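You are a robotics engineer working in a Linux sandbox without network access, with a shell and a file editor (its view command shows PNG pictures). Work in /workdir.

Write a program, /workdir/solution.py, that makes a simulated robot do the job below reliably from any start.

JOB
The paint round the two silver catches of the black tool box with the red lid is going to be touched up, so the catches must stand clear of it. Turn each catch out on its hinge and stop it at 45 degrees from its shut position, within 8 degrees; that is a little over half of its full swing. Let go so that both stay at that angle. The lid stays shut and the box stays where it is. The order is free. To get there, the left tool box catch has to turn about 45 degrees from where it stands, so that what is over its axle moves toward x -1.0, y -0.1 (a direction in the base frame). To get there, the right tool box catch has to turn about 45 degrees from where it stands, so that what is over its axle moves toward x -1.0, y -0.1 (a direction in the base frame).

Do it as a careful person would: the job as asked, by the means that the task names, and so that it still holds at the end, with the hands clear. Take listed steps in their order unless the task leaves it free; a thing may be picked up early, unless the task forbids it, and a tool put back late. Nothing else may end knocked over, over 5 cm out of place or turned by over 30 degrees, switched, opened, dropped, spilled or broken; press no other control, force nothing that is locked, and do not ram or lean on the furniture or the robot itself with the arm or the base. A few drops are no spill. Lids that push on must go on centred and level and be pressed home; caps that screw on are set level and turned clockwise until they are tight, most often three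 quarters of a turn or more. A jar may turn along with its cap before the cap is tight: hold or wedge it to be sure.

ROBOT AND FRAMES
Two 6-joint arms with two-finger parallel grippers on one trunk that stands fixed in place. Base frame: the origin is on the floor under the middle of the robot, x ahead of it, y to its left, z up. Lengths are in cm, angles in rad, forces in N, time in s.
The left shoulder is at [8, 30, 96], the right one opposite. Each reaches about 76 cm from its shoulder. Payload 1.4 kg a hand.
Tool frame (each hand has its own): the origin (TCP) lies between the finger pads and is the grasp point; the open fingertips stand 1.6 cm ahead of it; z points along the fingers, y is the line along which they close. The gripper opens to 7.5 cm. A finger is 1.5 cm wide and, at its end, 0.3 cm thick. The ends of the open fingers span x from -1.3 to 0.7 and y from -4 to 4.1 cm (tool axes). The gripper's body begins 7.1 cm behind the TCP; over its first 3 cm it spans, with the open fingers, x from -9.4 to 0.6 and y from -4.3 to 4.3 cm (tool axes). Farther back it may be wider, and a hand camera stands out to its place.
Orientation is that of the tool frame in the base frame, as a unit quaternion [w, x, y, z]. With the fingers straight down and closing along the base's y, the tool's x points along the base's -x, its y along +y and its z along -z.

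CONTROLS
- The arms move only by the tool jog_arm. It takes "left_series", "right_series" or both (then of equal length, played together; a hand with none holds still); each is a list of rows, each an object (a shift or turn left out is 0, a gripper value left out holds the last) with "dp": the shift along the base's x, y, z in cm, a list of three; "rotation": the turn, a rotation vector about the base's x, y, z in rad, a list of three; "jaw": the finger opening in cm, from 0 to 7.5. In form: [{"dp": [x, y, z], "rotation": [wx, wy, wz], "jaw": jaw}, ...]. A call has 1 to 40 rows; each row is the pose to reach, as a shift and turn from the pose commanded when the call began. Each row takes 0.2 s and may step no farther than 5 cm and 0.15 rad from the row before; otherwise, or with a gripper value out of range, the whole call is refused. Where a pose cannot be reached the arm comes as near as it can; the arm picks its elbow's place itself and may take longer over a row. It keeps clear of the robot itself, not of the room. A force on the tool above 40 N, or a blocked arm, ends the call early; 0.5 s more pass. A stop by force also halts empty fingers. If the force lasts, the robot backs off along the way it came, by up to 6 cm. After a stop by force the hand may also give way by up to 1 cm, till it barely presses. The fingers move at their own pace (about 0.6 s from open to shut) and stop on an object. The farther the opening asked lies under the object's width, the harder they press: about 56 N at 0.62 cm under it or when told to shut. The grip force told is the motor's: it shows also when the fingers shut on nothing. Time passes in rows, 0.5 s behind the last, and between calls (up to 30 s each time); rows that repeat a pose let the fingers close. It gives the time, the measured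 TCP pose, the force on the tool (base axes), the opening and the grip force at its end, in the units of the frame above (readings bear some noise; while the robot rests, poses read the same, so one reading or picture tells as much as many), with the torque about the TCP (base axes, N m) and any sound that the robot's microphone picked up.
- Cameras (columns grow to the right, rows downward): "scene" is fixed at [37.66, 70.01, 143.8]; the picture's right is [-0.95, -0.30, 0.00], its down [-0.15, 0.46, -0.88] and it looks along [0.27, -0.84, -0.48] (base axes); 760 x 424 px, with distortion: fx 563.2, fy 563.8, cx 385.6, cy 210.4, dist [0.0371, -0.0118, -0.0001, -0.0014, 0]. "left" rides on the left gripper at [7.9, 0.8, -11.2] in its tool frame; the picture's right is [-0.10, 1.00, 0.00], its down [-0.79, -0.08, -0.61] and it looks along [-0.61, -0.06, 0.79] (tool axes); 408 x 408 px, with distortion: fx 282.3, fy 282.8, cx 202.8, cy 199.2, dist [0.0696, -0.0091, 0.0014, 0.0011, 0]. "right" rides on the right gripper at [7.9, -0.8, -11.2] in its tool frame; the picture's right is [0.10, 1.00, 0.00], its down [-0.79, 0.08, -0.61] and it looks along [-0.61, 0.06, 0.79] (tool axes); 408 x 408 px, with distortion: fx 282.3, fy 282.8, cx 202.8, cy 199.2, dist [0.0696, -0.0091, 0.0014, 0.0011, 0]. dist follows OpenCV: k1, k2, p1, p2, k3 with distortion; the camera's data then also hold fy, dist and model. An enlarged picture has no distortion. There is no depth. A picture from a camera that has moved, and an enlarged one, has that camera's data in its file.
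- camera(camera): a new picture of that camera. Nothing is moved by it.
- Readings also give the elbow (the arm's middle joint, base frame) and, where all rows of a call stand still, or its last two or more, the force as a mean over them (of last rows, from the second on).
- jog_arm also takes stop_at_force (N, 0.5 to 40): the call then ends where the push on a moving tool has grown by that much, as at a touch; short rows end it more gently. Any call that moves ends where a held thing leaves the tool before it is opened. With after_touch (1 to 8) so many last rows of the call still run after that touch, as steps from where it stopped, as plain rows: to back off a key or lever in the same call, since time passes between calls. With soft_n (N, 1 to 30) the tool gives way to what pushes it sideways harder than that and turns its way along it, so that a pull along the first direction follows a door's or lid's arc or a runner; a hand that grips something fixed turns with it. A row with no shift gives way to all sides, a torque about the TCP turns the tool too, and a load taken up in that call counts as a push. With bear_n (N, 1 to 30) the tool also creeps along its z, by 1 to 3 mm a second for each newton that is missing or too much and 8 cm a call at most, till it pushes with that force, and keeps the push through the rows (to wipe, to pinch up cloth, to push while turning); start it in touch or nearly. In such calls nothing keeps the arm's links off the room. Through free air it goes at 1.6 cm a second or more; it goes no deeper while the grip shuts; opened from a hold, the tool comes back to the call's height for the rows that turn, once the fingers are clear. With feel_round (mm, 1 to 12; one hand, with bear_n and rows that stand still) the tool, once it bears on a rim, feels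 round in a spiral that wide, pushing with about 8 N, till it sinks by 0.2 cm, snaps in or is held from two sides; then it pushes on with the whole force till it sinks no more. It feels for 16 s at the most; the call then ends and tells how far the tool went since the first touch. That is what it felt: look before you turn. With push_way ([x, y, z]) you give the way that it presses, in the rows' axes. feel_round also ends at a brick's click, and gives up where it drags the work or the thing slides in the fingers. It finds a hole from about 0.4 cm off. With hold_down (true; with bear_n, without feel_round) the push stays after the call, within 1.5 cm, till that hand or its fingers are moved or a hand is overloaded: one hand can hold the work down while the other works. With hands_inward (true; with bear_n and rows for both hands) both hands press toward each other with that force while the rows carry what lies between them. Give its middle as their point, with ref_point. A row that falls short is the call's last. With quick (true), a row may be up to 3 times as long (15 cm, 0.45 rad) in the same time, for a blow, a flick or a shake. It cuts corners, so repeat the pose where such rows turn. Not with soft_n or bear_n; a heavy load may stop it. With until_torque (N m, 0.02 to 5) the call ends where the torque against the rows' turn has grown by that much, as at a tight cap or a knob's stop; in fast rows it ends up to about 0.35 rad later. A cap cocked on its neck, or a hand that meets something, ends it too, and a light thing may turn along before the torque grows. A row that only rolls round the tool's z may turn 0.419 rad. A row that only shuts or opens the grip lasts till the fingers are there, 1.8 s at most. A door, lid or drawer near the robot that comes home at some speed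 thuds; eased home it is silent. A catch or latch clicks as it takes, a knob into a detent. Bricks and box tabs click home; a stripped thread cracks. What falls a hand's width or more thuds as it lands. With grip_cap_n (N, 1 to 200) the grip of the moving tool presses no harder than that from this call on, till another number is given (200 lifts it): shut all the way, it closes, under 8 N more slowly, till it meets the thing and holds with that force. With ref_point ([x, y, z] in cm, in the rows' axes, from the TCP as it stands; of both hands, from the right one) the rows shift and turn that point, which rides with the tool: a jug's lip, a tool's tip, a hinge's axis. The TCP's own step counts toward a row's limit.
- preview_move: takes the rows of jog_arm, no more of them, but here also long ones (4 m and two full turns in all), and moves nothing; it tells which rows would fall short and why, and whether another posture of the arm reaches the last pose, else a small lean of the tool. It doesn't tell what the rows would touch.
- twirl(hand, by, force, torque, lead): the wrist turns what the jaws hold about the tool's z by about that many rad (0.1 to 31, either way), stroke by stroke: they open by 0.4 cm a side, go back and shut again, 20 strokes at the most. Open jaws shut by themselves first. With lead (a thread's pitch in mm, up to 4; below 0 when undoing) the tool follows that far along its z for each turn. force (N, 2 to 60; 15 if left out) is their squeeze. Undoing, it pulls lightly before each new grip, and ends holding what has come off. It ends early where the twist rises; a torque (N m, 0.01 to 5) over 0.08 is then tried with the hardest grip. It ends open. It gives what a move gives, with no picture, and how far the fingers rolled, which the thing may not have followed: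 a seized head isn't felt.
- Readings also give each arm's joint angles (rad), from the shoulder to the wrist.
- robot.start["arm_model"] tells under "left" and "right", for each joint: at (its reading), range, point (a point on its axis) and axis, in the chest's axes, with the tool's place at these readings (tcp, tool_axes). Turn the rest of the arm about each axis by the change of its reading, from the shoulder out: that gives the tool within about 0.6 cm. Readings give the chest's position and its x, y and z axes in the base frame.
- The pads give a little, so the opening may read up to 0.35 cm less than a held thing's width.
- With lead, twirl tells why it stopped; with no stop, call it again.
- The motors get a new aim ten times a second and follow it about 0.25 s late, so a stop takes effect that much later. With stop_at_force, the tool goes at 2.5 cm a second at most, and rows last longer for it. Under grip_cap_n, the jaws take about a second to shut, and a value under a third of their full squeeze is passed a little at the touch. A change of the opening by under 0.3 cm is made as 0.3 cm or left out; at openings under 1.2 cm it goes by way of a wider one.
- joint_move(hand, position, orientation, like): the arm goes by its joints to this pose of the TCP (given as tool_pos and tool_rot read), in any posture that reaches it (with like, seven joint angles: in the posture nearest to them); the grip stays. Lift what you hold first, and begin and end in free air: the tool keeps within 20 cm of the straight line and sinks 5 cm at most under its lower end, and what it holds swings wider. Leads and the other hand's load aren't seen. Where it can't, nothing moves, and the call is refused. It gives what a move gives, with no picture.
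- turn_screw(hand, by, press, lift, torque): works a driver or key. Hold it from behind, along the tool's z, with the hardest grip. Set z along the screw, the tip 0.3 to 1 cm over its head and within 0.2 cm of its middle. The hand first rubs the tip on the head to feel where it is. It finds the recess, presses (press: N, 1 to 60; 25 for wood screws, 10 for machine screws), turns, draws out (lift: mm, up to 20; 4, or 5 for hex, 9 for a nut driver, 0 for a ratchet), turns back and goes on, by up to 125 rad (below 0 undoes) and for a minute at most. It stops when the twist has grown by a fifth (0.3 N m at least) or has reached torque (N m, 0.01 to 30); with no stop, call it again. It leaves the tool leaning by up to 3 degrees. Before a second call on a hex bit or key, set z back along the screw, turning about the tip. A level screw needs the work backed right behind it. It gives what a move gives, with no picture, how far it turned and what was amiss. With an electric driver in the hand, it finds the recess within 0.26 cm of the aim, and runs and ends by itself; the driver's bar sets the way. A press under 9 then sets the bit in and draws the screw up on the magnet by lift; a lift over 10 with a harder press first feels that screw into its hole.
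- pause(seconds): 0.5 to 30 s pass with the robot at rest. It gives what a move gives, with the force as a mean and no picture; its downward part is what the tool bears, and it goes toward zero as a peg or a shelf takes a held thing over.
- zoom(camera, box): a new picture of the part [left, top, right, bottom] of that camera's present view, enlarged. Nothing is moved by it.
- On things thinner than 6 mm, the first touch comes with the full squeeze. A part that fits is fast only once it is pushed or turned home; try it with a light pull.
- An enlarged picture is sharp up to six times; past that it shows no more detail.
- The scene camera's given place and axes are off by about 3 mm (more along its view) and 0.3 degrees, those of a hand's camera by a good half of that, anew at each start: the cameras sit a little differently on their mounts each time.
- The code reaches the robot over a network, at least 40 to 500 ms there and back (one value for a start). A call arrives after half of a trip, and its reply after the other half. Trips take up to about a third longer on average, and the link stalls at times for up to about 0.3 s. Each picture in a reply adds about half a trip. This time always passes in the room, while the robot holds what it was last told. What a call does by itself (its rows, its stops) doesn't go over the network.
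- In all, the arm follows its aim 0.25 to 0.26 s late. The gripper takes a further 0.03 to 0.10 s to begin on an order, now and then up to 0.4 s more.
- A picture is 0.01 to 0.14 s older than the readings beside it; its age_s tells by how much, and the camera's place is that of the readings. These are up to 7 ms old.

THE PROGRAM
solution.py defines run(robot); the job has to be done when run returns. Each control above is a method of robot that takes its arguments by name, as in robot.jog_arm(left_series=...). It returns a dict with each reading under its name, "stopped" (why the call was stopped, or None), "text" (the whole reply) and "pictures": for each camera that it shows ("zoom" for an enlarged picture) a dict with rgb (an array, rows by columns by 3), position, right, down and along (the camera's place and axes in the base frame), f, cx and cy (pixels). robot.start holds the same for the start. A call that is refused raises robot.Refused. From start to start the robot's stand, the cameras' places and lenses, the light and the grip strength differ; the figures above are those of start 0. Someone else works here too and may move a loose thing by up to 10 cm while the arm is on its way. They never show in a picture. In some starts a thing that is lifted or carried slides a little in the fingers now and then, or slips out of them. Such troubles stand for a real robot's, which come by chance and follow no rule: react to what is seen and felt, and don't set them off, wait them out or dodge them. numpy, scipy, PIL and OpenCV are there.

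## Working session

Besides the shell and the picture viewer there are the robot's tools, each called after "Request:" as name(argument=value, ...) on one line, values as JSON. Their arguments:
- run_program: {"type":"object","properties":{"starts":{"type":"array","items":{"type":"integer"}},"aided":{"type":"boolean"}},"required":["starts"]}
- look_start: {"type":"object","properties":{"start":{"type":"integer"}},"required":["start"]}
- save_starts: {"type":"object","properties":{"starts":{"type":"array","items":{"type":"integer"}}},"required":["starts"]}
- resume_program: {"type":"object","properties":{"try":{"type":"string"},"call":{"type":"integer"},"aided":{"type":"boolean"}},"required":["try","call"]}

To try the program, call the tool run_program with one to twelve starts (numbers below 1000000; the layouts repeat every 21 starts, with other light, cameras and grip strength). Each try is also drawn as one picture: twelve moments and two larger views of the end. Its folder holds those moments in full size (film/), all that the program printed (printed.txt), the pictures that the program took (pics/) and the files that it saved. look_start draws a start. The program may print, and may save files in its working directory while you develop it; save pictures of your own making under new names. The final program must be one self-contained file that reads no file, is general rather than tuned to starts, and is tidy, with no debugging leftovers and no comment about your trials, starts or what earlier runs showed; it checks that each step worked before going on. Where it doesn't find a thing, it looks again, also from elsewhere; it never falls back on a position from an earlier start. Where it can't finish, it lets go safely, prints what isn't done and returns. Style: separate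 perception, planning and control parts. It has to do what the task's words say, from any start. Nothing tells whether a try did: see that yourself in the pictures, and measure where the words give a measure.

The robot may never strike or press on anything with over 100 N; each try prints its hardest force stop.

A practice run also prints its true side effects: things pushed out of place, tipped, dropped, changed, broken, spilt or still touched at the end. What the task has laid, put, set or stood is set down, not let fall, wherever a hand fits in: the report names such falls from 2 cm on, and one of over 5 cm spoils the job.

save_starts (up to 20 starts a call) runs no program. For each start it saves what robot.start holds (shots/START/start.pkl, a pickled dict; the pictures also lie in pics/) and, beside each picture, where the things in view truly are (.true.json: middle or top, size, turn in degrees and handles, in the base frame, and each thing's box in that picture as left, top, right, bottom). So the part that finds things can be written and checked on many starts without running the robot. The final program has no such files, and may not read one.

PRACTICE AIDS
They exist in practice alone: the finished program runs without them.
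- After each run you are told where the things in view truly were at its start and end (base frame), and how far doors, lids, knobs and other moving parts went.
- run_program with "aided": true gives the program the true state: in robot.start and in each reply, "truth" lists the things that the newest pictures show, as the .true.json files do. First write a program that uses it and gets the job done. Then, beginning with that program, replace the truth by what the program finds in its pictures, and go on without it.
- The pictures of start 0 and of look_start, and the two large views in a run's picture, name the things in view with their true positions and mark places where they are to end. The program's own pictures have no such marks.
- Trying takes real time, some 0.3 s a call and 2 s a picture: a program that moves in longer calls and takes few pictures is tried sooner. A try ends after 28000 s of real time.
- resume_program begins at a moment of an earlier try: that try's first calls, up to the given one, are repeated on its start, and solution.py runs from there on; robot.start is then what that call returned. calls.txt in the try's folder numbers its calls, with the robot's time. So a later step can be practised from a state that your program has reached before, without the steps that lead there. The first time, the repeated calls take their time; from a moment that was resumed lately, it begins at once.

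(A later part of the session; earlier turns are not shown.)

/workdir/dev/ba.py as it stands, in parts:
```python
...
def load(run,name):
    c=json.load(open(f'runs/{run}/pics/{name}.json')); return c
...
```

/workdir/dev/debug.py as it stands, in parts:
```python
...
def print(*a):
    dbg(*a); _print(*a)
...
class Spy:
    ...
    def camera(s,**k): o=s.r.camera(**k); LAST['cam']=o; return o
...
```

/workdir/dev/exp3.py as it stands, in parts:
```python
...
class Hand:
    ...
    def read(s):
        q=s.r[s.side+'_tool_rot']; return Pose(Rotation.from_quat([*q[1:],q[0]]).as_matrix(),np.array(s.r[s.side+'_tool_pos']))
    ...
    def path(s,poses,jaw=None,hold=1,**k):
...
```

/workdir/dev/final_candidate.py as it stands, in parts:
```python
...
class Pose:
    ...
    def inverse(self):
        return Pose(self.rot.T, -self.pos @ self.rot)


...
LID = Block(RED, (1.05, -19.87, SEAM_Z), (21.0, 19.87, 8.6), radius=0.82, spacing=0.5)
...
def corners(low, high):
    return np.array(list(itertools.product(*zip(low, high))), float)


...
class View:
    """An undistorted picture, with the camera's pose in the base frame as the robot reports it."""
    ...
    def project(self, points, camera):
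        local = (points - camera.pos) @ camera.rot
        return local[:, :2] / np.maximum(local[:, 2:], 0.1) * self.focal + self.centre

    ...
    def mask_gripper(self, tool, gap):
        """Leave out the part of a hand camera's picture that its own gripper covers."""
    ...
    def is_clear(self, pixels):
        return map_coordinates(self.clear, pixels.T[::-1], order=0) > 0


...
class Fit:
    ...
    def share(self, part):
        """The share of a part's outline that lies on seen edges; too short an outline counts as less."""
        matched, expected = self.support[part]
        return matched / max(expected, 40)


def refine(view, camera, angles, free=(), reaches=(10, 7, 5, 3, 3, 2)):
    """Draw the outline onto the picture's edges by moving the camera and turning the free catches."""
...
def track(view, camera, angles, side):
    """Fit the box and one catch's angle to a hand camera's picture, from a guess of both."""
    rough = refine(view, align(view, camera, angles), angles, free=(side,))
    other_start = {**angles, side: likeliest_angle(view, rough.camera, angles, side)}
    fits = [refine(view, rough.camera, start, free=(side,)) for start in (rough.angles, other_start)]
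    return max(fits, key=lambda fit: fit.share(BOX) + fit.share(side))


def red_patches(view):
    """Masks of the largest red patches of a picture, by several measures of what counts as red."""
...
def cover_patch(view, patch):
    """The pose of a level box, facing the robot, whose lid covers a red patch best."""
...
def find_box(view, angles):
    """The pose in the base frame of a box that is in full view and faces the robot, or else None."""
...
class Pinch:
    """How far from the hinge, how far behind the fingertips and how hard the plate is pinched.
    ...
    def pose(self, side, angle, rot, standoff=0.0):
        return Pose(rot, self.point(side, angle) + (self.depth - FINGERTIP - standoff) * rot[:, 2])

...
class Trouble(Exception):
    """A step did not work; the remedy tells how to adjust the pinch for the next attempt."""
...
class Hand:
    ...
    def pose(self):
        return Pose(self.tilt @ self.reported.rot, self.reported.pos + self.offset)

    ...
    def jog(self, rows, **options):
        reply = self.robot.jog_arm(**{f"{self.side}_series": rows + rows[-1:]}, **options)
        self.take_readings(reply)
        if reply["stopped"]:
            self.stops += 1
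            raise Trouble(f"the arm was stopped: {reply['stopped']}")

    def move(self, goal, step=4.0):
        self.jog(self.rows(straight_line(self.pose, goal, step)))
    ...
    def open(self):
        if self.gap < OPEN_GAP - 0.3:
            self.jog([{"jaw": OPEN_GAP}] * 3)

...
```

Request:
run_program(starts=[117,118,119,120,121,122,123,124,125,129,132,150], aided=false)

```text
start 117: the program ran to its end; ended at 137 s after 73 calls; force stops 0; side effects: none; picture: runs/018_start117/film.png
truly, at the start (base frame, cm): left tool box catch middle [75.9, 13.2, 92.2], turned to 0.0 degrees (shut 0.0, open 80.0); right tool box catch middle [77.4, -8.8, 92.2], turned to 0.0 degrees (shut 0.0, open 80.0)
truly, at the end (base frame, cm): left tool box catch middle [73.8, 13.0, 91.0], turned to 43.7 degrees (shut 0.0, open 80.0); right tool box catch middle [75.3, -8.9, 90.9], turned to 46.3 degrees (shut 0.0, open 80.0)
truly, parts that move: left tool box catch turns from 0 (shut) to 80 (open) degrees: 0 at the start, 0 to 43.7 on the way, 43.7 at the end; right tool box catch turns from 0 (shut) to 80 (open) degrees: 0 at the start, 0 to 46.3 on the way, 46.3 at the end; tool box lid turns from 0 (shut) to 105 (open) degrees: -0 at the start, -0 to -0 on the way, -0 at the end
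Done: the left catch stands at 43.1 degrees.
Done: the right catch stands at 46.1 degrees.

start 118: the program ran to its end; ended at 120 s after 69 calls; force stops 0; side effects: none; picture: runs/018_start118/film.png
truly, at the start (base frame, cm): left tool box catch middle [70.9, 13.2, 92.2], turned to 0.0 degrees (shut 0.0, open 80.0); right tool box catch middle [72.4, -8.8, 92.2], turned to 0.0 degrees (shut 0.0, open 80.0)
truly, at the end (base frame, cm): left tool box catch middle [68.8, 13.1, 91.0], turned to 43.6 degrees (shut 0.0, open 80.0); right tool box catch middle [70.3, -8.9, 91.0], turned to 44.7 degrees (shut 0.0, open 80.0)
truly, parts that move: left tool box catch turns from 0 (shut) to 80 (open) degrees: 0 at the start, 0 to 43.6 on the way, 43.6 at the end; right tool box catch turns from 0 (shut) to 80 (open) degrees: 0 at the start, 0 to 44.7 on the way, 44.7 at the end; tool box lid turns from 0 (shut) to 105 (open) degrees: -0 at the start, -0 to -0 on the way, -0 at the end
Done: the left catch stands at 43.5 degrees.
Done: the right catch stands at 44.0 degrees.

start 119: the program ran to its end; ended at 106 s after 73 calls; force stops 0; side effects: none; picture: runs/018_start119/film.png
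truly, at the start (base frame, cm): left tool box catch middle [70.9, 13.2, 92.2], turned to 0.0 degrees (shut 0.0, open 80.0); right tool box catch middle [72.4, -8.8, 92.2], turned to 0.0 degrees (shut 0.0, open 80.0)
truly, at the end (base frame, cm): left tool box catch middle [68.8, 13.1, 91.0], turned to 45.1 degrees (shut 0.0, open 80.0); right tool box catch middle [70.3, -8.9, 90.9], turned to 46.5 degrees (shut 0.0, open 80.0)
truly, parts that move: left tool box catch turns from 0 (shut) to 80 (open) degrees: 0 at the start, 0 to 45.1 on the way, 45.1 at the end; right tool box catch turns from 0 (shut) to 80 (open) degrees: 0 at the start, 0 to 46.5 on the way, 46.5 at the end; tool box lid turns from 0 (shut) to 105 (open) degrees: -0 at the start, -0 to -0 on the way, -0 at the end
Done: the left catch stands at 45.6 degrees.
Done: the right catch stands at 46.7 degrees.

start 120: the program ran to its end; ended at 122 s after 73 calls; force stops 0; side effects: none; picture: runs/018_start120/film.png
truly, at the start (base frame, cm): left tool box catch middle [70.9, 13.2, 92.2], turned to 0.0 degrees (shut 0.0, open 80.0); right tool box catch middle [72.4, -8.8, 92.2], turned to 0.0 degrees (shut 0.0, open 80.0)
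truly, at the end (base frame, cm): left tool box catch middle [68.8, 13.0, 91.0], turned to 44.8 degrees (shut 0.0, open 80.0); right tool box catch middle [70.3, -8.9, 91.0], turned to 45.1 degrees (shut 0.0, open 80.0)
truly, parts that move: left tool box catch turns from 0 (shut) to 80 (open) degrees: 0 at the start, 0 to 44.8 on the way, 44.8 at the end; right tool box catch turns from 0 (shut) to 80 (open) degrees: 0 at the start, 0 to 45.1 on the way, 45.1 at the end; tool box lid turns from 0 (shut) to 105 (open) degrees: -0 at the start, -0 to -0 on the way, -0 at the end
Done: the left catch stands at 44.5 degrees.
Done: the right catch stands at 45.4 degrees.

start 121: the program ran to its end; ended at 120 s after 69 calls; force stops 0; side effects: none; picture: runs/018_start121/film.png
truly, at the start (base frame, cm): left tool box catch middle [70.9, 13.2, 92.2], turned to 0.0 degrees (shut 0.0, open 80.0); right tool box catch middle [72.4, -8.8, 92.2], turned to 0.0 degrees (shut 0.0, open 80.0)
truly, at the end (base frame, cm): left tool box catch middle [68.8, 13.0, 91.0], turned to 44.8 degrees (shut 0.0, open 80.0); right tool box catch middle [70.4, -8.9, 91.0], turned to 44.2 degrees (shut 0.0, open 80.0)
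truly, parts that move: left tool box catch turns from 0 (shut) to 80 (open) degrees: 0 at the start, 0 to 44.8 on the way, 44.8 at the end; right tool box catch turns from 0 (shut) to 80 (open) degrees: 0 at the start, 0 to 44.2 on the way, 44.2 at the end; tool box lid turns from 0 (shut) to 105 (open) degrees: -0 at the start, -0 to -0 on the way, -0 at the end
Done: the left catch stands at 44.8 degrees.
Done: the right catch stands at 44.1 degrees.

start 122: the program ran to its end; ended at 110 s after 71 calls; force stops 0; side effects: none; picture: runs/018_start122/film.png
truly, at the start (base frame, cm): left tool box catch middle [70.9, 13.2, 92.2], turned to 0.0 degrees (shut 0.0, open 80.0); right tool box catch middle [72.4, -8.8, 92.2], turned to 0.0 degrees (shut 0.0, open 80.0)
truly, at the end (base frame, cm): left tool box catch middle [68.8, 13.0, 91.0], turned to 44.2 degrees (shut 0.0, open 80.0); right tool box catch middle [70.3, -8.9, 90.9], turned to 46.0 degrees (shut 0.0, open 80.0)
truly, parts that move: left tool box catch turns from 0 (shut) to 80 (open) degrees: 0 at the start, 0 to 44.2 on the way, 44.2 at the end; right tool box catch turns from 0 (shut) to 80 (open) degrees: 0 at the start, 0 to 46 on the way, 46 at the end; tool box lid turns from 0 (shut) to 105 (open) degrees: -0 at the start, -0 to -0 on the way, -0 at the end
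Done: the left catch stands at 44.3 degrees.
Done: the right catch stands at 45.6 degrees.

start 123: the program ran to its end; ended at 132 s after 85 calls; force stops 0; side effects: none; picture: runs/018_start123/film.png
truly, at the start (base frame, cm): left tool box catch middle [70.9, 13.2, 92.2], turned to 0.0 degrees (shut 0.0, open 80.0); right tool box catch middle [72.4, -8.8, 92.2], turned to 0.0 degrees (shut 0.0, open 80.0)
truly, at the end (base frame, cm): left tool box catch middle [68.8, 13.0, 90.9], turned to 46.0 degrees (shut 0.0, open 80.0); right tool box catch middle [70.4, -8.9, 91.0], turned to 43.5 degrees (shut 0.0, open 80.0)
truly, parts that move: left tool box catch turns from 0 (shut) to 80 (open) degrees: 0 at the start, 0 to 46 on the way, 46 at the end; right tool box catch turns from 0 (shut) to 80 (open) degrees: 0 at the start, 0 to 43.5 on the way, 43.5 at the end; tool box lid turns from 0 (shut) to 105 (open) degrees: -0 at the start, -0 to -0 on the way, -0 at the end
left catch: the arm was stopped: stopped in row 3 (left hand): the held thing left the tool; the commanded pose is now the measured one
Done: the left catch stands at 46.1 degrees.
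Done: the right catch stands at 43.7 degrees.

start 124: the program ran to its end; ended at 107 s after 69 calls; force stops 0; side effects: none; picture: runs/018_start124/film.png
truly, at the start (base frame, cm): left tool box catch middle [70.9, 13.2, 92.2], turned to 0.0 degrees (shut 0.0, open 80.0); right tool box catch middle [72.4, -8.8, 92.2], turned to 0.0 degrees (shut 0.0, open 80.0)
truly, at the end (base frame, cm): left tool box catch middle [68.9, 13.1, 91.0], turned to 44.0 degrees (shut 0.0, open 80.0); right tool box catch middle [70.3, -8.9, 91.0], turned to 45.1 degrees (shut 0.0, open 80.0)
truly, parts that move: left tool box catch turns from 0 (shut) to 80 (open) degrees: 0 at the start, 0 to 44 on the way, 44 at the end; right tool box catch turns from 0 (shut) to 80 (open) degrees: 0 at the start, 0 to 45.1 on the way, 45.1 at the end; tool box lid turns from 0 (shut) to 105 (open) degrees: -0 at the start, -0 to -0 on the way, -0 at the end
Done: the left catch stands at 44.2 degrees.
Done: the right catch stands at 45.2 degrees.

start 125: the program ran to its end; ended at 120 s after 71 calls; force stops 0; side effects: none; picture: runs/018_start125/film.png
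truly, at the start (base frame, cm): left tool box catch middle [70.9, 13.2, 92.2], turned to 0.0 degrees (shut 0.0, open 80.0); right tool box catch middle [72.4, -8.8, 92.2], turned to 0.0 degrees (shut 0.0, open 80.0)
truly, at the end (base frame, cm): left tool box catch middle [68.9, 13.0, 91.0], turned to 43.6 degrees (shut 0.0, open 80.0); right tool box catch middle [70.4, -8.9, 91.0], turned to 44.5 degrees (shut 0.0, open 80.0)
truly, parts that move: left tool box catch turns from 0 (shut) to 80 (open) degrees: 0 at the start, 0 to 43.6 on the way, 43.6 at the end; right tool box catch turns from 0 (shut) to 80 (open) degrees: 0 at the start, 0 to 44.5 on the way, 44.5 at the end; tool box lid turns from 0 (shut) to 105 (open) degrees: -0 at the start, -0 to -0 on the way, -0 at the end
Done: the left catch stands at 42.8 degrees.
Done: the right catch stands at 44.4 degrees.

start 129: the program ran to its end; ended at 118 s after 73 calls; force stops 0; side effects: none; picture: runs/018_start129/film.png
truly, at the start (base frame, cm): left tool box catch middle [75.9, 18.2, 92.2], turned to 0.0 degrees (shut 0.0, open 80.0); right tool box catch middle [77.4, -3.8, 92.2], turned to 0.0 degrees (shut 0.0, open 80.0)
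truly, at the end (base frame, cm): left tool box catch middle [73.8, 18.1, 91.0], turned to 45.0 degrees (shut 0.0, open 80.0); right tool box catch middle [75.3, -3.8, 91.0], turned to 43.8 degrees (shut 0.0, open 80.0)
truly, parts that move: left tool box catch turns from 0 (shut) to 80 (open) degrees: 0 at the start, 0 to 45 on the way, 45 at the end; right tool box catch turns from 0 (shut) to 80 (open) degrees: 0 at the start, 0 to 43.8 on the way, 43.8 at the end; tool box lid turns from 0 (shut) to 105 (open) degrees: -0 at the start, -0 to -0 on the way, -0 at the end
Done: the left catch stands at 45.2 degrees.
Done: the right catch stands at 44.7 degrees.

start 132: the program ran to its end; ended at 132 s after 70 calls; force stops 0; side effects: none; picture: runs/018_start132/film.png
truly, at the start (base frame, cm): left tool box catch middle [75.9, 18.2, 92.2], turned to 0.0 degrees (shut 0.0, open 80.0); right tool box catch middle [77.4, -3.8, 92.2], turned to 0.0 degrees (shut 0.0, open 80.0)
truly, at the end (base frame, cm): left tool box catch middle [73.8, 18.0, 91.0], turned to 44.7 degrees (shut 0.0, open 80.0); right tool box catch middle [75.3, -3.9, 91.0], turned to 45.1 degrees (shut 0.0, open 80.0)
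truly, parts that move: left tool box catch turns from 0 (shut) to 80 (open) degrees: 0 at the start, 0 to 44.7 on the way, 44.7 at the end; right tool box catch turns from 0 (shut) to 80 (open) degrees: 0 at the start, 0 to 45.1 on the way, 45.1 at the end; tool box lid turns from 0 (shut) to 105 (open) degrees: -0 at the start, -0 to -0 on the way, -0 at the end
Done: the left catch stands at 44.9 degrees.
Done: the right catch stands at 45.9 degrees.

start 150: the program ran to its end; ended at 152 s after 85 calls; force stops 0; side effects: none; picture: runs/018_start150/film.png
truly, at the start (base frame, cm): left tool box catch middle [75.9, 18.2, 92.2], turned to 0.0 degrees (shut 0.0, open 80.0); right tool box catch middle [77.4, -3.8, 92.2], turned to 0.0 degrees (shut 0.0, open 80.0)
truly, at the end (base frame, cm): left tool box catch middle [73.8, 18.0, 91.0], turned to 43.4 degrees (shut 0.0, open 80.0); right tool box catch middle [75.3, -3.9, 91.0], turned to 45.6 degrees (shut 0.0, open 80.0)
truly, parts that move: left tool box catch turns from 0 (shut) to 80 (open) degrees: 0 at the start, 0 to 43.4 on the way, 43.4 at the end; right tool box catch turns from 0 (shut) to 80 (open) degrees: 0 at the start, 0 to 45.6 on the way, 45.6 at the end; tool box lid turns from 0 (shut) to 105 (open) degrees: -0 at the start, -0 to -0 on the way, -0 at the end
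Done: the left catch stands at 42.3 degrees.
Done: the right catch stands at 46.3 degrees.
```

```bash
cd /workdir && for s in 123 150; do echo == $s; awk '{printf "%s:%s:%s ", $1,$2,$4}' runs/018_start$s/calls.txt; echo; ls runs/018_start$s/pics | grep png | tr '\n' ' '; echo; done
cat > dev/t_seq.py <<'EOF'
import sys,json,glob,os,numpy as np
from PIL import Image, ImageDraw
import importlib.util
spec=importlib.util.spec_from_file_location('sol','dev/final_candidate.py'); S=importlib.util.module_from_spec(spec); sys.modules['sol']=S; spec.loader.exec_module(S)
np.set_printoptions(suppress=True,precision=2)
run=sys.argv[1]; d=run+'/pics/'
def pic(n):
    j=json.load(open(d+n+'.json')); j['rgb']=np.array(Image.open(d+n+'.png').convert('RGB')); return j
homes={'left':S.Pose(S.Rotation.from_quat([0.005,1,-0.003,0.003]).as_matrix(),np.array([39.87,29.72,88.43])),
       'right':S.Pose(S.Rotation.from_quat([-0.003,1,-0.003,-0.001]).as_matrix(),np.array([39.67,-30.02,88.38]))}
mount={s:homes[s].inverse()@S.View(pic('000_'+s)).camera for s in homes}
ang={'left':0.0,'right':0.0}
box=S.find_box(S.View(pic('001_scene')),ang)
tiles={'left':[],'right':[]}
for p in sorted(glob.glob(d+'*.png')):
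    n=os.path.basename(p)[:-4]; side=n[4:]
    if n.startswith('000') or side=='scene': continue
    v=S.View(pic(n)); rep=v.camera@mount[side].inverse(); v.mask_gripper(rep,7.5)
    f=S.track(v,box.inverse()@v.camera,ang,side); t=f.camera@mount[side].inverse(); ang[side]=float(np.clip(f.angles[side],0,1.39))
    print(n,'tool',t.pos,'err',t.pos-S.Pinch().pose(side,ang[side],t.rot).pos,'ang %.1f'%np.degrees(f.angles[side]),'%.2f %.2f'%(f.share('box'),f.share(side)))
    im=Image.open(p).convert('RGB').resize((272,272)); ImageDraw.Draw(im).text((4,4),'%s %.0f'%(n,np.degrees(f.angles[side])),fill=(255,255,0)); tiles[side].append(im)
side=max(tiles,key=lambda s:len(tiles[s])); T=tiles[side]; W=5; H=(len(T)+W-1)//W
m=Image.new('RGB',(272*W,272*H))
for i,im in enumerate(T): m.paste(im,(272*(i%W),272*(i//W)))
m.save('dev/seq_%s.png'%run.split('start')[1])
EOF
for s in 123 150; do echo == $s; python dev/t_seq.py runs/018_start$s; done
```

```text
== 123
1:0.1:camera 2:0.5:preview_move 3:4.3:jog_arm 4:4.4:camera 5:5.7:preview_move 6:7.1:jog_arm 7:7.2:camera 8:8.4:preview_move 9:11.8:jog_arm 10:11.9:camera 11:15.9:jog_arm 12:16.1:camera 13:19.3:jog_arm 14:19.4:camera 15:23.2:jog_arm 16:24.9:jog_arm 17:29.3:jog_arm 18:29.4:preview_move 19:31.0:jog_arm 20:31.1:camera 21:32.3:preview_move 22:33.7:jog_arm 23:33.8:camera 24:35.0:preview_move 25:38.5:jog_arm 26:38.6:camera 27:42.6:jog_arm 28:42.7:camera 29:46.2:jog_arm 30:46.3:camera 31:51.0:jog_arm 32:51.1:camera 33:54.0:jog_arm 34:54.1:camera 35:56.9:jog_arm 36:57.0:camera 37:59.8:jog_arm 38:60.0:camera 39:62.8:jog_arm 40:62.9:camera 41:65.1:jog_arm 42:65.2:camera 43:68.3:jog_arm 44:71.1:jog_arm 45:71.2:preview_move 46:72.8:jog_arm 47:73.0:camera 48:74.1:preview_move 49:75.5:jog_arm 50:75.7:camera 51:81.2:jog_arm 52:81.3:camera 53:81.6:preview_move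 54:85.5:jog_arm 55:85.6:camera 56:86.7:preview_move 57:88.3:jog_arm 58:88.5:camera 59:89.5:preview_move 60:92.8:jog_arm 61:92.9:camera 62:96.7:jog_arm 63:96.8:camera 64:99.9:jog_arm 65:100.0:camera 66:104.7:jog_arm 67:104.8:camera 68:107.5:jog_arm 69:107.6:camera 70:110.4:jog_arm 71:110.5:camera 72:113.2:jog_arm 73:113.3:camera 74:116.1:jog_arm 75:116.2:camera 76:119.4:jog_arm 77:122.3:jog_arm 78:122.4:preview_move 79:124.0:jog_arm 80:124.1:camera 81:125.2:preview_move 82:126.6:jog_arm 83:126.7:camera 84:132.1:jog_arm 85:132.2:camera 
000_left.png 000_right.png 000_scene.png 001_scene.png 004_left.png 008_left.png 012_left.png 014_left.png 017_left.png 025_left.png 028_left.png 032_left.png 034_left.png 037_left.png 039_left.png 042_left.png 044_left.png 047_left.png 049_left.png 052_left.png 058_left.png 061_left.png 064_scene.png 067_right.png 071_right.png 075_right.png 077_right.png 080_right.png 082_right.png 085_right.png 087_right.png 090_right.png 092_right.png 098_right.png 102_right.png 104_scene.png 
== 150
1:0.2:camera 2:1.2:camera 3:5.8:jog_arm 4:6.1:camera 5:10.0:jog_arm 6:10.3:preview_move 7:14.3:jog_arm 8:14.5:camera 9:15.9:preview_move 10:17.5:jog_arm 11:17.8:camera 12:19.4:preview_move 13:22.6:jog_arm 14:22.9:camera 15:27.3:jog_arm 16:27.6:camera 17:31.0:jog_arm 18:31.3:camera 19:36.3:jog_arm 20:36.6:camera 21:39.6:jog_arm 22:39.9:camera 23:42.9:jog_arm 24:43.2:camera 25:46.2:jog_arm 26:46.5:camera 27:49.6:jog_arm 28:49.8:camera 29:52.4:jog_arm 30:52.7:camera 31:55.7:jog_arm 32:58.7:jog_arm 33:59.0:preview_move 34:60.7:jog_arm 35:61.0:camera 36:62.5:preview_move 37:64.1:jog_arm 38:64.3:camera 39:70.1:jog_arm 40:70.4:camera 41:71.6:camera 42:76.0:jog_arm 43:76.2:camera 44:80.1:jog_arm 45:80.4:preview_move 46:84.4:jog_arm 47:84.7:camera 48:86.1:preview_move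 49:87.7:jog_arm 50:88.0:camera 51:89.3:preview_move 52:89.6:preview_move 53:89.8:preview_move 54:93.4:jog_arm 55:93.7:camera 56:98.3:jog_arm 57:98.5:camera 58:102.5:jog_arm 59:102.8:camera 60:107.6:jog_arm 61:107.9:camera 62:110.9:jog_arm 63:111.2:camera 64:114.2:jog_arm 65:114.5:camera 66:117.6:jog_arm 67:117.8:camera 68:120.8:jog_arm 69:121.1:camera 70:123.5:jog_arm 71:123.8:camera 72:126.6:jog_arm 73:129.6:jog_arm 74:129.9:preview_move 75:132.1:jog_arm 76:132.4:camera 77:133.7:preview_move 78:135.5:jog_arm 79:135.8:camera 80:141.5:jog_arm 81:141.8:camera 82:143.0:camera 83:147.4:jog_arm 84:147.7:camera 85:151.6:jog_arm 
000_left.png 000_right.png 000_scene.png 001_scene.png 002_scene.png 004_left.png 009_left.png 013_left.png 017_left.png 019_left.png 022_left.png 025_left.png 027_left.png 030_left.png 032_left.png 035_left.png 037_left.png 044_left.png 047_left.png 050_scene.png 051_scene.png 053_left.png 058_right.png 062_right.png 068_right.png 070_right.png 073_right.png 076_right.png 078_right.png 081_right.png 083_right.png 086_right.png 088_right.png 094_right.png 097_right.png 100_scene.png 101_scene.png 103_left.png 
== 123
004_left tool [-15.11  10.6    3.79] err [-13.57  -0.41  -2.11] ang 1.6 1.00 0.99
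008_left tool [-10.26  10.52   3.58] err [-8.83 -0.48 -2.16] ang -0.1 1.00 0.95
012_left tool [-6.89 10.75  5.87] err [-5.45 -0.26  0.22] ang 0.1 1.00 0.97
014_left tool [-3.35 10.84  6.28] err [-1.92 -0.17  0.64] ang -0.1 1.00 0.97
017_left tool [-1.33 10.95  5.69] err [ 0.11 -0.05  0.05] ang -0.3 1.00 0.99
025_left tool [-15.89  11.23   4.12] err [-14.2    0.24  -1.73] ang 3.0 0.99 1.00
028_left tool [-10.48  10.63   4.37] err [-9.01 -0.38 -1.36] ang 0.4 0.98 0.96
032_left tool [-6.75 10.58  6.16] err [-5.29 -0.43  0.51] ang 0.2 1.00 0.97
034_left tool [-3.61 10.9   6.11] err [-2.18 -0.1   0.47] ang -0.1 1.00 0.97
037_left tool [-1.27 10.83  5.85] err [ 0.16 -0.17  0.2 ] ang -0.3 1.00 0.97
039_left tool [-1.22 10.89  5.75] err [ 0.22 -0.11  0.1 ] ang -0.4 0.93 0.85
042_left tool [-1.66 10.9   5.67] err [ 0.19 -0.11  0.1 ] ang 4.2 0.94 0.84
044_left tool [-2.86 10.91  5.28] err [ 0.19 -0.11  0.07] ang 17.0 0.93 0.85
047_left tool [-3.97 10.92  4.64] err [ 0.27 -0.1   0.12] ang 30.8 0.93 0.76
049_left tool [-4.76 10.91  3.87] err [ 0.25 -0.11  0.05] ang 41.3 0.92 0.81
052_left tool [-5.04 10.91  3.52] err [ 0.24 -0.11  0.03] ang 45.6 0.92 0.85
058_left tool [-16.03  10.97   3.92] err [-10.74  -0.02   0.24] ang 46.3 0.99 0.84
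061_left tool [-10.31  10.6    4.59] err [-5.01 -0.42  1.03] ang 45.9 1.00 0.91
067_right tool [-16.1  -11.73   2.69] err [-13.98  -0.75  -3.11] ang 7.6 0.99 0.99
071_right tool [ -9.96 -10.2    3.75] err [-8.48  0.8  -1.99] ang 0.5 1.00 0.97
075_right tool [ -6.62 -10.71   5.56] err [-5.19  0.29 -0.1 ] ang -0.1 1.00 0.95
077_right tool [ -3.5  -10.6    6.13] err [-2.07  0.4   0.48] ang -0.2 1.00 0.99
080_right tool [ -1.36 -10.81   5.58] err [ 0.08  0.18 -0.08] ang -0.4 1.00 0.96
082_right tool [ -1.32 -10.82   5.42] err [ 0.11  0.18 -0.25] ang -0.3 0.91 0.80
085_right tool [ -1.93 -10.83   5.31] err [ 0.08  0.18 -0.24] ang 5.9 0.91 0.84
087_right tool [ -3.1  -10.82   4.93] err [ 0.06  0.19 -0.24] ang 18.1 0.94 0.77
090_right tool [ -4.17 -10.82   4.3 ] err [ 0.15  0.19 -0.17] ang 31.9 0.93 0.84
092_right tool [ -5.02 -10.82   3.47] err [ 0.15  0.19 -0.18] ang 43.7 0.92 0.82
098_right tool [-16.18 -11.09   4.31] err [-11.07  -0.09   0.4 ] ang 43.4 0.98 0.88
102_right tool [-10.41 -10.35   4.16] err [-5.24  0.65  0.44] ang 43.9 0.99 0.85
== 150Traceback (most recent call last):
  File "/workdir/dev/t_seq.py", line 19, in <module>
    f=S.track(v,box.inverse()@v.camera,ang,side); t=f.camera@mount[side].inverse(); ang[side]=float(np.clip(f.angles[side],0,1.39))
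                ^^^^^^^^^^^
AttributeError: 'NoneType' object has no attribute 'inverse'
```

View /workdir/runs/018_start150/pics/001_scene.png

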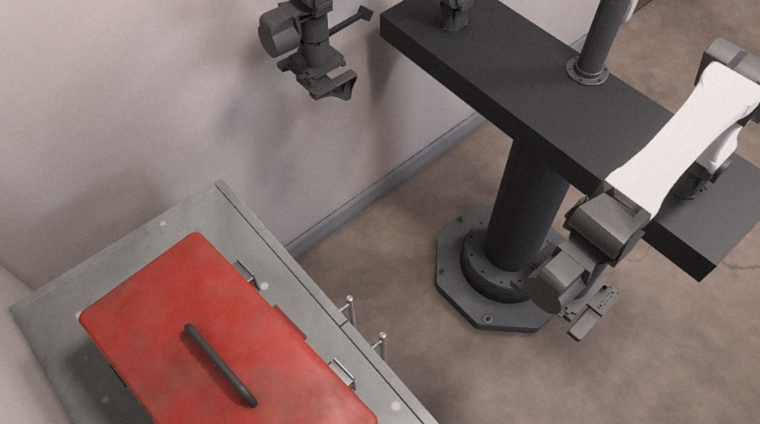

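```bash
cd /workdir && cat > dev/t_150.py <<'EOF'
import sys,json,glob,os,numpy as np
from PIL import Image
import importlib.util
spec=importlib.util.spec_from_file_location('sol','dev/final_candidate.py'); S=importlib.util.module_from_spec(spec); sys.modules['sol']=S; spec.loader.exec_module(S)
np.set_printoptions(suppress=True,precision=2)
def pic(p):
    j=json.load(open(p+'.json')); j['rgb']=np.array(Image.open(p+'.png').convert('RGB')); return j
ang={'left':0.0,'right':0.0}
for run in sorted(glob.glob('runs/01[78]_start*')):
    view=S.View(pic(run+'/pics/001_scene'))
    for patch in S.red_patches(view):
        camera=S.cover_patch(view,patch).inverse()@view.camera
        fit=S.refine(view,camera,ang,reaches=(14,10,10,7,5,3,3,2)); box=view.camera@fit.camera.inverse()
        iv=view.is_clear(view.project(S.corners(S.LID.low,S.LID.high),fit.camera)).mean()
        print(run,patch.sum(),box.pos,'yaw %.1f tilt %.1f'%(np.degrees(np.arctan2(-box.rot[0,1],box.rot[1,1])),np.degrees(np.arccos(box.rot[2,2]))),'share %.2f inview %.2f'%(fit.share('box'),iv))
        if not run.endswith('150'): break
EOF
python dev/t_150.py
```

```text
runs/017_start105 20457 [76.48  6.21 89.85] yaw 3.7 tilt 0.7 share 0.96 inview 1.00
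runs/017_start106 12803 [77.17  2.2  89.34] yaw 4.0 tilt 0.4 share 0.99 inview 1.00
runs/017_start107 15112 [72.3   1.74 89.39] yaw 4.1 tilt 0.6 share 0.99 inview 1.00
runs/017_start108 32863 [76.9   7.19 88.61] yaw 3.8 tilt 0.6 share 0.96 inview 1.00
runs/017_start109 13412 [77.36  2.82 88.94] yaw 4.4 tilt 0.5 share 0.99 inview 1.00
runs/017_start110 26625 [72.21  2.61 89.38] yaw 4.1 tilt 0.4 share 0.96 inview 1.00
runs/017_start111 29200 [77.27  7.79 89.74] yaw 4.0 tilt 0.2 share 0.96 inview 1.00
runs/017_start112 11279 [76.45  2.2  89.68] yaw 3.8 tilt 1.0 share 1.00 inview 1.00
runs/017_start113 29399 [71.96  2.15 89.03] yaw 4.1 tilt 0.7 share 0.96 inview 1.00
runs/017_start114 14129 [77.    7.58 89.26] yaw 4.3 tilt 0.6 share 1.00 inview 1.00
runs/017_start115 11442 [76.84  2.26 89.21] yaw 4.1 tilt 0.7 share 0.99 inview 1.00
runs/017_start116 15453 [72.29  1.81 89.75] yaw 3.9 tilt 0.6 share 0.98 inview 1.00
runs/018_start117 29258 [77.04  2.43 88.85] yaw 4.2 tilt 0.6 share 0.98 inview 0.75
runs/018_start118 22316 [71.87  1.98 89.19] yaw 3.9 tilt 1.1 share 0.76 inview 1.00
runs/018_start119 14121 [72.62  2.46 88.95] yaw 4.2 tilt 0.6 share 0.94 inview 1.00
runs/018_start120 15891 [72.14  2.46 89.07] yaw 4.1 tilt 0.7 share 0.98 inview 1.00
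runs/018_start121 13351 [71.79  1.8  88.72] yaw 4.0 tilt 0.8 share 0.97 inview 1.00
runs/018_start122 32890 [72.25  2.14 88.91] yaw 4.1 tilt 1.0 share 0.87 inview 0.88
runs/018_start123 28195 [72.28  1.69 88.66] yaw 3.9 tilt 0.6 share 0.95 inview 1.00
runs/018_start124 14021 [72.08  2.71 89.29] yaw 4.0 tilt 1.0 share 0.77 inview 1.00
runs/018_start125 14634 [71.36  1.92 89.02] yaw 4.0 tilt 0.9 share 0.98 inview 1.00
runs/018_start129 13359 [77.08  7.68 88.89] yaw 4.2 tilt 0.5 share 0.98 inview 1.00
runs/018_start132 12780 [77.36  7.27 90.05] yaw 4.0 tilt 0.7 share 0.99 inview 1.00
runs/018_start150 27222 [77.03  7.11 89.17] yaw 4.1 tilt 0.7 share 0.98 inview 0.50
runs/018_start150 18652 [77.03  7.11 89.17] yaw 4.1 tilt 0.6 share 0.98 inview 0.50
runs/018_start150 30436 [77.03  7.11 89.17] yaw 4.1 tilt 0.7 share 0.98 inview 0.50
```

```bash
cd /workdir && python - <<'EOF'
p='dev/part2.py'; s=open(p).read()
old='''        if reply["stopped"]:
            self.stops += 1
'''
new='''        if reply["stopped"]:
            if "left the tool" in reply["stopped"]:
                raise Trouble("the catch slipped from the fingers")
            self.stops += 1
'''
assert s.count(old)==1
open(p,'w').write(s.replace(old,new))
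EOF
cat dev/part1.py dev/part2.py > solution.py && python -m py_compile solution.py && diff dev/final_candidate.py solution.py; md5sum solution.py
```

```text
518a519,520
>             if "left the tool" in reply["stopped"]:
>                 raise Trouble("the catch slipped from the fingers")
bcd8eacddb1e2361f45a23bedb443cb9  solution.py
```

Request:
run_program(starts=[1008,1009,1010,1011,1012,1013,1014,1015,1016,1017,1018,1026], aided=false)

```text
start 1008: the program ran to its end; ended at 165 s after 82 calls; force stops 0; side effects: none; picture: runs/019_start1008/film.png
truly, at the start (base frame, cm): left tool box catch middle [75.9, 18.2, 92.2], turned to 0.0 degrees (shut 0.0, open 80.0); right tool box catch middle [77.4, -3.8, 92.2], turned to 0.0 degrees (shut 0.0, open 80.0)
truly, at the end (base frame, cm): left tool box catch middle [73.8, 18.0, 91.0], turned to 44.4 degrees (shut 0.0, open 80.0); right tool box catch middle [75.4, -3.9, 91.0], turned to 43.7 degrees (shut 0.0, open 80.0)
truly, parts that move: left tool box catch turns from 0 (shut) to 80 (open) degrees: 0 at the start, 0 to 44.4 on the way, 44.4 at the end; right tool box catch turns from 0 (shut) to 80 (open) degrees: 0 at the start, 0 to 43.7 on the way, 43.7 at the end; tool box lid turns from 0 (shut) to 105 (open) degrees: -0 at the start, -0 to -0 on the way, -0 at the end
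Done: the left catch stands at 44.5 degrees.
Done: the right catch stands at 44.3 degrees.

start 1009: the program ran to its end; ended at 102 s after 69 calls; force stops 0; side effects: none; picture: runs/019_start1009/film.png
truly, at the start (base frame, cm): left tool box catch middle [75.9, 13.2, 92.2], turned to 0.0 degrees (shut 0.0, open 80.0); right tool box catch middle [77.4, -8.8, 92.2], turned to 0.0 degrees (shut 0.0, open 80.0)
truly, at the end (base frame, cm): left tool box catch middle [73.8, 13.0, 91.0], turned to 44.2 degrees (shut 0.0, open 80.0); right tool box catch middle [75.4, -8.9, 91.0], turned to 44.1 degrees (shut 0.0, open 80.0)
truly, parts that move: left tool box catch turns from 0 (shut) to 80 (open) degrees: 0 at the start, 0 to 44.2 on the way, 44.2 at the end; right tool box catch turns from 0 (shut) to 80 (open) degrees: 0 at the start, 0 to 44.1 on the way, 44.1 at the end; tool box lid turns from 0 (shut) to 105 (open) degrees: -0 at the start, -0 to -0 on the way, -0 at the end
Done: the left catch stands at 44.1 degrees.
Done: the right catch stands at 44.1 degrees.

start 1010: the program ran to its end; ended at 106 s after 71 calls; force stops 0; side effects: none; picture: runs/019_start1010/film.png
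truly, at the start (base frame, cm): left tool box catch middle [70.9, 13.2, 92.2], turned to 0.0 degrees (shut 0.0, open 80.0); right tool box catch middle [72.4, -8.8, 92.2], turned to 0.0 degrees (shut 0.0, open 80.0)
truly, at the end (base frame, cm): left tool box catch middle [68.8, 13.0, 91.0], turned to 43.9 degrees (shut 0.0, open 80.0); right tool box catch middle [70.3, -9.0, 91.0], turned to 45.4 degrees (shut 0.0, open 80.0)
truly, parts that move: left tool box catch turns from 0 (shut) to 80 (open) degrees: 0 at the start, 0 to 43.9 on the way, 43.9 at the end; right tool box catch turns from 0 (shut) to 80 (open) degrees: 0 at the start, 0 to 45.4 on the way, 45.4 at the end; tool box lid turns from 0 (shut) to 105 (open) degrees: -0 at the start, -0 to -0 on the way, -0 at the end
Done: the left catch stands at 43.6 degrees.
Done: the right catch stands at 46.0 degrees.

start 1011: the program ran to its end; ended at 139 s after 85 calls; force stops 0; side effects: none; picture: runs/019_start1011/film.png
truly, at the start (base frame, cm): left tool box catch middle [75.9, 18.2, 92.2], turned to 0.0 degrees (shut 0.0, open 80.0); right tool box catch middle [77.4, -3.8, 92.2], turned to 0.0 degrees (shut 0.0, open 80.0)
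truly, at the end (base frame, cm): left tool box catch middle [73.8, 18.0, 91.0], turned to 44.3 degrees (shut 0.0, open 80.0); right tool box catch middle [75.3, -4.0, 90.9], turned to 46.0 degrees (shut 0.0, open 80.0)
truly, parts that move: left tool box catch turns from 0 (shut) to 80 (open) degrees: 0 at the start, 0 to 44.3 on the way, 44.3 at the end; right tool box catch turns from 0 (shut) to 80 (open) degrees: 0 at the start, 0 to 46 on the way, 46 at the end; tool box lid turns from 0 (shut) to 105 (open) degrees: -0 at the start, -0 to -0 on the way, -0 at the end
Done: the left catch stands at 43.8 degrees.
Done: the right catch stands at 46.9 degrees.

start 1012: the program ran to its end; ended at 109 s after 71 calls; force stops 0; side effects: none; picture: runs/019_start1012/film.png
truly, at the start (base frame, cm): left tool box catch middle [75.9, 13.2, 92.2], turned to 0.0 degrees (shut 0.0, open 80.0); right tool box catch middle [77.4, -8.8, 92.2], turned to 0.0 degrees (shut 0.0, open 80.0)
truly, at the end (base frame, cm): left tool box catch middle [73.9, 13.0, 91.0], turned to 43.6 degrees (shut 0.0, open 80.0); right tool box catch middle [75.4, -8.9, 91.0], turned to 44.4 degrees (shut 0.0, open 80.0)
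truly, parts that move: left tool box catch turns from 0 (shut) to 80 (open) degrees: 0 at the start, 0 to 43.6 on the way, 43.6 at the end; right tool box catch turns from 0 (shut) to 80 (open) degrees: 0 at the start, 0 to 44.4 on the way, 44.4 at the end; tool box lid turns from 0 (shut) to 105 (open) degrees: -0 at the start, -0 to -0 on the way, -0 at the end
Done: the left catch stands at 43.8 degrees.
Done: the right catch stands at 45.1 degrees.

start 1013: the program ran to its end; ended at 135 s after 73 calls; force stops 0; side effects: none; picture: runs/019_start1013/film.png
truly, at the start (base frame, cm): left tool box catch middle [70.9, 13.2, 92.2], turned to 0.0 degrees (shut 0.0, open 80.0); right tool box catch middle [72.4, -8.8, 92.2], turned to 0.0 degrees (shut 0.0, open 80.0)
truly, at the end (base frame, cm): left tool box catch middle [68.8, 13.1, 91.0], turned to 44.3 degrees (shut 0.0, open 80.0); right tool box catch middle [70.3, -8.9, 90.9], turned to 45.9 degrees (shut 0.0, open 80.0)
truly, parts that move: left tool box catch turns from 0 (shut) to 80 (open) degrees: 0 at the start, 0 to 44.7 on the way, 44.3 at the end; right tool box catch turns from 0 (shut) to 80 (open) degrees: 0 at the start, 0 to 45.9 on the way, 45.9 at the end; tool box lid turns from 0 (shut) to 105 (open) degrees: -0 at the start, -0 to -0 on the way, -0 at the end
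Done: the left catch stands at 43.7 degrees.
Done: the right catch stands at 45.9 degrees.

start 1014: the program ran to its end; ended at 103 s after 72 calls; force stops 0; side effects: none; picture: runs/019_start1014/film.png
truly, at the start (base frame, cm): left tool box catch middle [75.9, 18.2, 92.2], turned to 0.0 degrees (shut 0.0, open 80.0); right tool box catch middle [77.4, -3.8, 92.2], turned to 0.0 degrees (shut 0.0, open 80.0)
truly, at the end (base frame, cm): left tool box catch middle [73.8, 18.1, 91.0], turned to 44.0 degrees (shut 0.0, open 80.0); right tool box catch middle [75.3, -3.8, 91.0], turned to 44.3 degrees (shut 0.0, open 80.0)
truly, parts that move: left tool box catch turns from 0 (shut) to 80 (open) degrees: 0 at the start, 0 to 44 on the way, 44 at the end; right tool box catch turns from 0 (shut) to 80 (open) degrees: 0 at the start, 0 to 44.3 on the way, 44.3 at the end; tool box lid turns from 0 (shut) to 105 (open) degrees: -0 at the start, -0 to -0 on the way, -0 at the end
Done: the left catch stands at 44.0 degrees.
Done: the right catch stands at 44.8 degrees.

start 1015: the program ran to its end; ended at 138 s after 71 calls; force stops 0; side effects: none; picture: runs/019_start1015/film.png
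truly, at the start (base frame, cm): left tool box catch middle [75.9, 13.2, 92.2], turned to 0.0 degrees (shut 0.0, open 80.0); right tool box catch middle [77.4, -8.8, 92.2], turned to 0.0 degrees (shut 0.0, open 80.0)
truly, at the end (base frame, cm): left tool box catch middle [73.8, 13.0, 91.0], turned to 44.5 degrees (shut 0.0, open 80.0); right tool box catch middle [75.3, -8.9, 91.0], turned to 45.4 degrees (shut 0.0, open 80.0)
truly, parts that move: left tool box catch turns from 0 (shut) to 80 (open) degrees: 0 at the start, 0 to 44.5 on the way, 44.5 at the end; right tool box catch turns from 0 (shut) to 80 (open) degrees: 0 at the start, 0 to 45.4 on the way, 45.4 at the end; tool box lid turns from 0 (shut) to 105 (open) degrees: -0 at the start, -0 to -0 on the way, -0 at the end
Done: the left catch stands at 44.5 degrees.
Done: the right catch stands at 46.0 degrees.

start 1016: the program ran to its end; ended at 104 s after 71 calls; force stops 0; side effects: none; picture: runs/019_start1016/film.png
truly, at the start (base frame, cm): left tool box catch middle [70.9, 13.2, 92.2], turned to 0.0 degrees (shut 0.0, open 80.0); right tool box catch middle [72.4, -8.8, 92.2], turned to 0.0 degrees (shut 0.0, open 80.0)
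truly, at the end (base frame, cm): left tool box catch middle [68.8, 13.0, 91.0], turned to 44.6 degrees (shut 0.0, open 80.0); right tool box catch middle [70.4, -8.9, 91.1], turned to 42.9 degrees (shut 0.0, open 80.0)
truly, parts that move: left tool box catch turns from 0 (shut) to 80 (open) degrees: 0 at the start, 0 to 44.6 on the way, 44.6 at the end; right tool box catch turns from 0 (shut) to 80 (open) degrees: 0 at the start, 0 to 42.9 on the way, 42.9 at the end; tool box lid turns from 0 (shut) to 105 (open) degrees: -0 at the start, -0 to -0 on the way, -0 at the end
Done: the left catch stands at 44.4 degrees.
Done: the right catch stands at 42.1 degrees.

start 1017: the program ran to its end; ended at 107 s after 73 calls; force stops 0; side effects: none; picture: runs/019_start1017/film.png
truly, at the start (base frame, cm): left tool box catch middle [75.9, 18.2, 92.2], turned to 0.0 degrees (shut 0.0, open 80.0); right tool box catch middle [77.4, -3.8, 92.2], turned to 0.0 degrees (shut 0.0, open 80.0)
truly, at the end (base frame, cm): left tool box catch middle [73.8, 18.1, 91.0], turned to 45.1 degrees (shut 0.0, open 80.0); right tool box catch middle [75.3, -3.9, 91.0], turned to 45.6 degrees (shut 0.0, open 80.0)
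truly, parts that move: left tool box catch turns from 0 (shut) to 80 (open) degrees: 0 at the start, 0 to 45.1 on the way, 45.1 at the end; right tool box catch turns from 0 (shut) to 80 (open) degrees: 0 at the start, 0 to 45.6 on the way, 45.6 at the end; tool box lid turns from 0 (shut) to 105 (open) degrees: -0 at the start, -0 to -0 on the way, -0 at the end
Done: the left catch stands at 45.2 degrees.
Done: the right catch stands at 46.0 degrees.

start 1018: the program ran to its end; ended at 107 s after 71 calls; force stops 0; side effects: none; picture: runs/019_start1018/film.png
truly, at the start (base frame, cm): left tool box catch middle [75.9, 13.2, 92.2], turned to 0.0 degrees (shut 0.0, open 80.0); right tool box catch middle [77.4, -8.8, 92.2], turned to 0.0 degrees (shut 0.0, open 80.0)
truly, at the end (base frame, cm): left tool box catch middle [73.8, 13.1, 91.0], turned to 44.9 degrees (shut 0.0, open 80.0); right tool box catch middle [75.3, -8.9, 90.9], turned to 45.8 degrees (shut 0.0, open 80.0)
truly, parts that move: left tool box catch turns from 0 (shut) to 80 (open) degrees: 0 at the start, 0 to 44.9 on the way, 44.9 at the end; right tool box catch turns from 0 (shut) to 80 (open) degrees: 0 at the start, 0 to 45.8 on the way, 45.8 at the end; tool box lid turns from 0 (shut) to 105 (open) degrees: -0 at the start, -0 to -0 on the way, -0 at the end
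Done: the left catch stands at 44.8 degrees.
Done: the right catch stands at 45.2 degrees.

start 1026: the program ran to its end; ended at 136 s after 71 calls; force stops 0; side effects: none; picture: runs/019_start1026/film.png
truly, at the start (base frame, cm): left tool box catch middle [70.9, 13.2, 92.2], turned to 0.0 degrees (shut 0.0, open 80.0); right tool box catch middle [72.4, -8.8, 92.2], turned to 0.0 degrees (shut 0.0, open 80.0)
truly, at the end (base frame, cm): left tool box catch middle [68.8, 13.1, 91.0], turned to 45.2 degrees (shut 0.0, open 80.0); right tool box catch middle [70.3, -8.9, 91.0], turned to 44.3 degrees (shut 0.0, open 80.0)
truly, parts that move: left tool box catch turns from 0 (shut) to 80 (open) degrees: 0 at the start, 0 to 45.2 on the way, 45.2 at the end; right tool box catch turns from 0 (shut) to 80 (open) degrees: 0 at the start, 0 to 44.3 on the way, 44.3 at the end; tool box lid turns from 0 (shut) to 105 (open) degrees: -0 at the start, -0 to -0 on the way, -0 at the end
Done: the left catch stands at 44.9 degrees.
Done: the right catch stands at 44.2 degrees.
```

```bash
cd /workdir && for s in 1008 1011; do echo == $s; ls runs/019_start$s/pics | grep png | sed 's/.png//' | tr '\n' ' '; echo; done; sed -i "s#runs/01\[78\]_start\*#runs/019_start*#; s#if not run.endswith('150'): break#break#" dev/t_150.py && python dev/t_150.py; cmp solution.py runs/019_start1011/solution.py && echo "solution.py is the version tried"; grep -nE "truth|pickle|INJECT|dbg|open\(['\"]|development" solution.py || echo "no debug leftovers"
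```

```text
== 1008
000_left 000_right 000_scene 001_scene 002_scene 004_left 010_left 013_left 017_left 020_left 022_left 025_left 027_left 030_left 032_left 035_left 037_left 044_left 047_left 050_scene 051_scene 053_left 059_right 062_right 067_right 070_right 072_right 075_right 077_right 080_right 082_right 085_right 091_right 094_right 097_scene 098_scene 100_left 
== 1011
000_left 000_right 000_scene 001_scene 002_scene 004_left 009_left 013_left 017_left 019_left 022_left 025_left 027_left 030_left 032_left 035_left 037_left 043_left 047_left 050_scene 051_scene 053_left 058_right 062_right 068_right 070_right 073_right 075_right 078_right 080_right 083_right 085_right 087_right 094_right 097_right 100_scene 101_scene 103_left 
runs/019_start1008 33875 [77.61  7.76 88.66] yaw 4.2 tilt 0.7 share 0.93 inview 0.62
runs/019_start1009 28468 [76.88  1.6  88.71] yaw 3.9 tilt 0.8 share 0.96 inview 1.00
runs/019_start1010 11892 [72.05  2.41 88.44] yaw 4.1 tilt 0.6 share 0.97 inview 1.00
runs/019_start1011 26467 [76.23  7.43 88.9 ] yaw 3.9 tilt 0.4 share 0.99 inview 0.62
runs/019_start1012 13727 [76.31  2.68 89.41] yaw 4.3 tilt 1.0 share 0.99 inview 1.00
runs/019_start1013 28195 [72.42  1.97 89.93] yaw 4.0 tilt 0.5 share 0.94 inview 1.00
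runs/019_start1014 13832 [76.52  7.07 88.94] yaw 3.9 tilt 1.0 share 0.99 inview 1.00
runs/019_start1015 12907 [76.79  2.22 89.58] yaw 4.1 tilt 0.8 share 0.99 inview 1.00
runs/019_start1016 33729 [72.12  2.53 88.77] yaw 3.9 tilt 1.0 share 0.94 inview 0.75
runs/019_start1017 8402 [77.22  7.16 89.04] yaw 4.3 tilt 0.5 share 0.90 inview 1.00
runs/019_start1018 12283 [76.06  2.   88.62] yaw 4.0 tilt 1.0 share 0.97 inview 1.00
runs/019_start1026 28141 [71.97  2.39 89.18] yaw 4.2 tilt 0.5 share 0.92 inview 1.00
solution.py is the version tried
no debug leftovers
```

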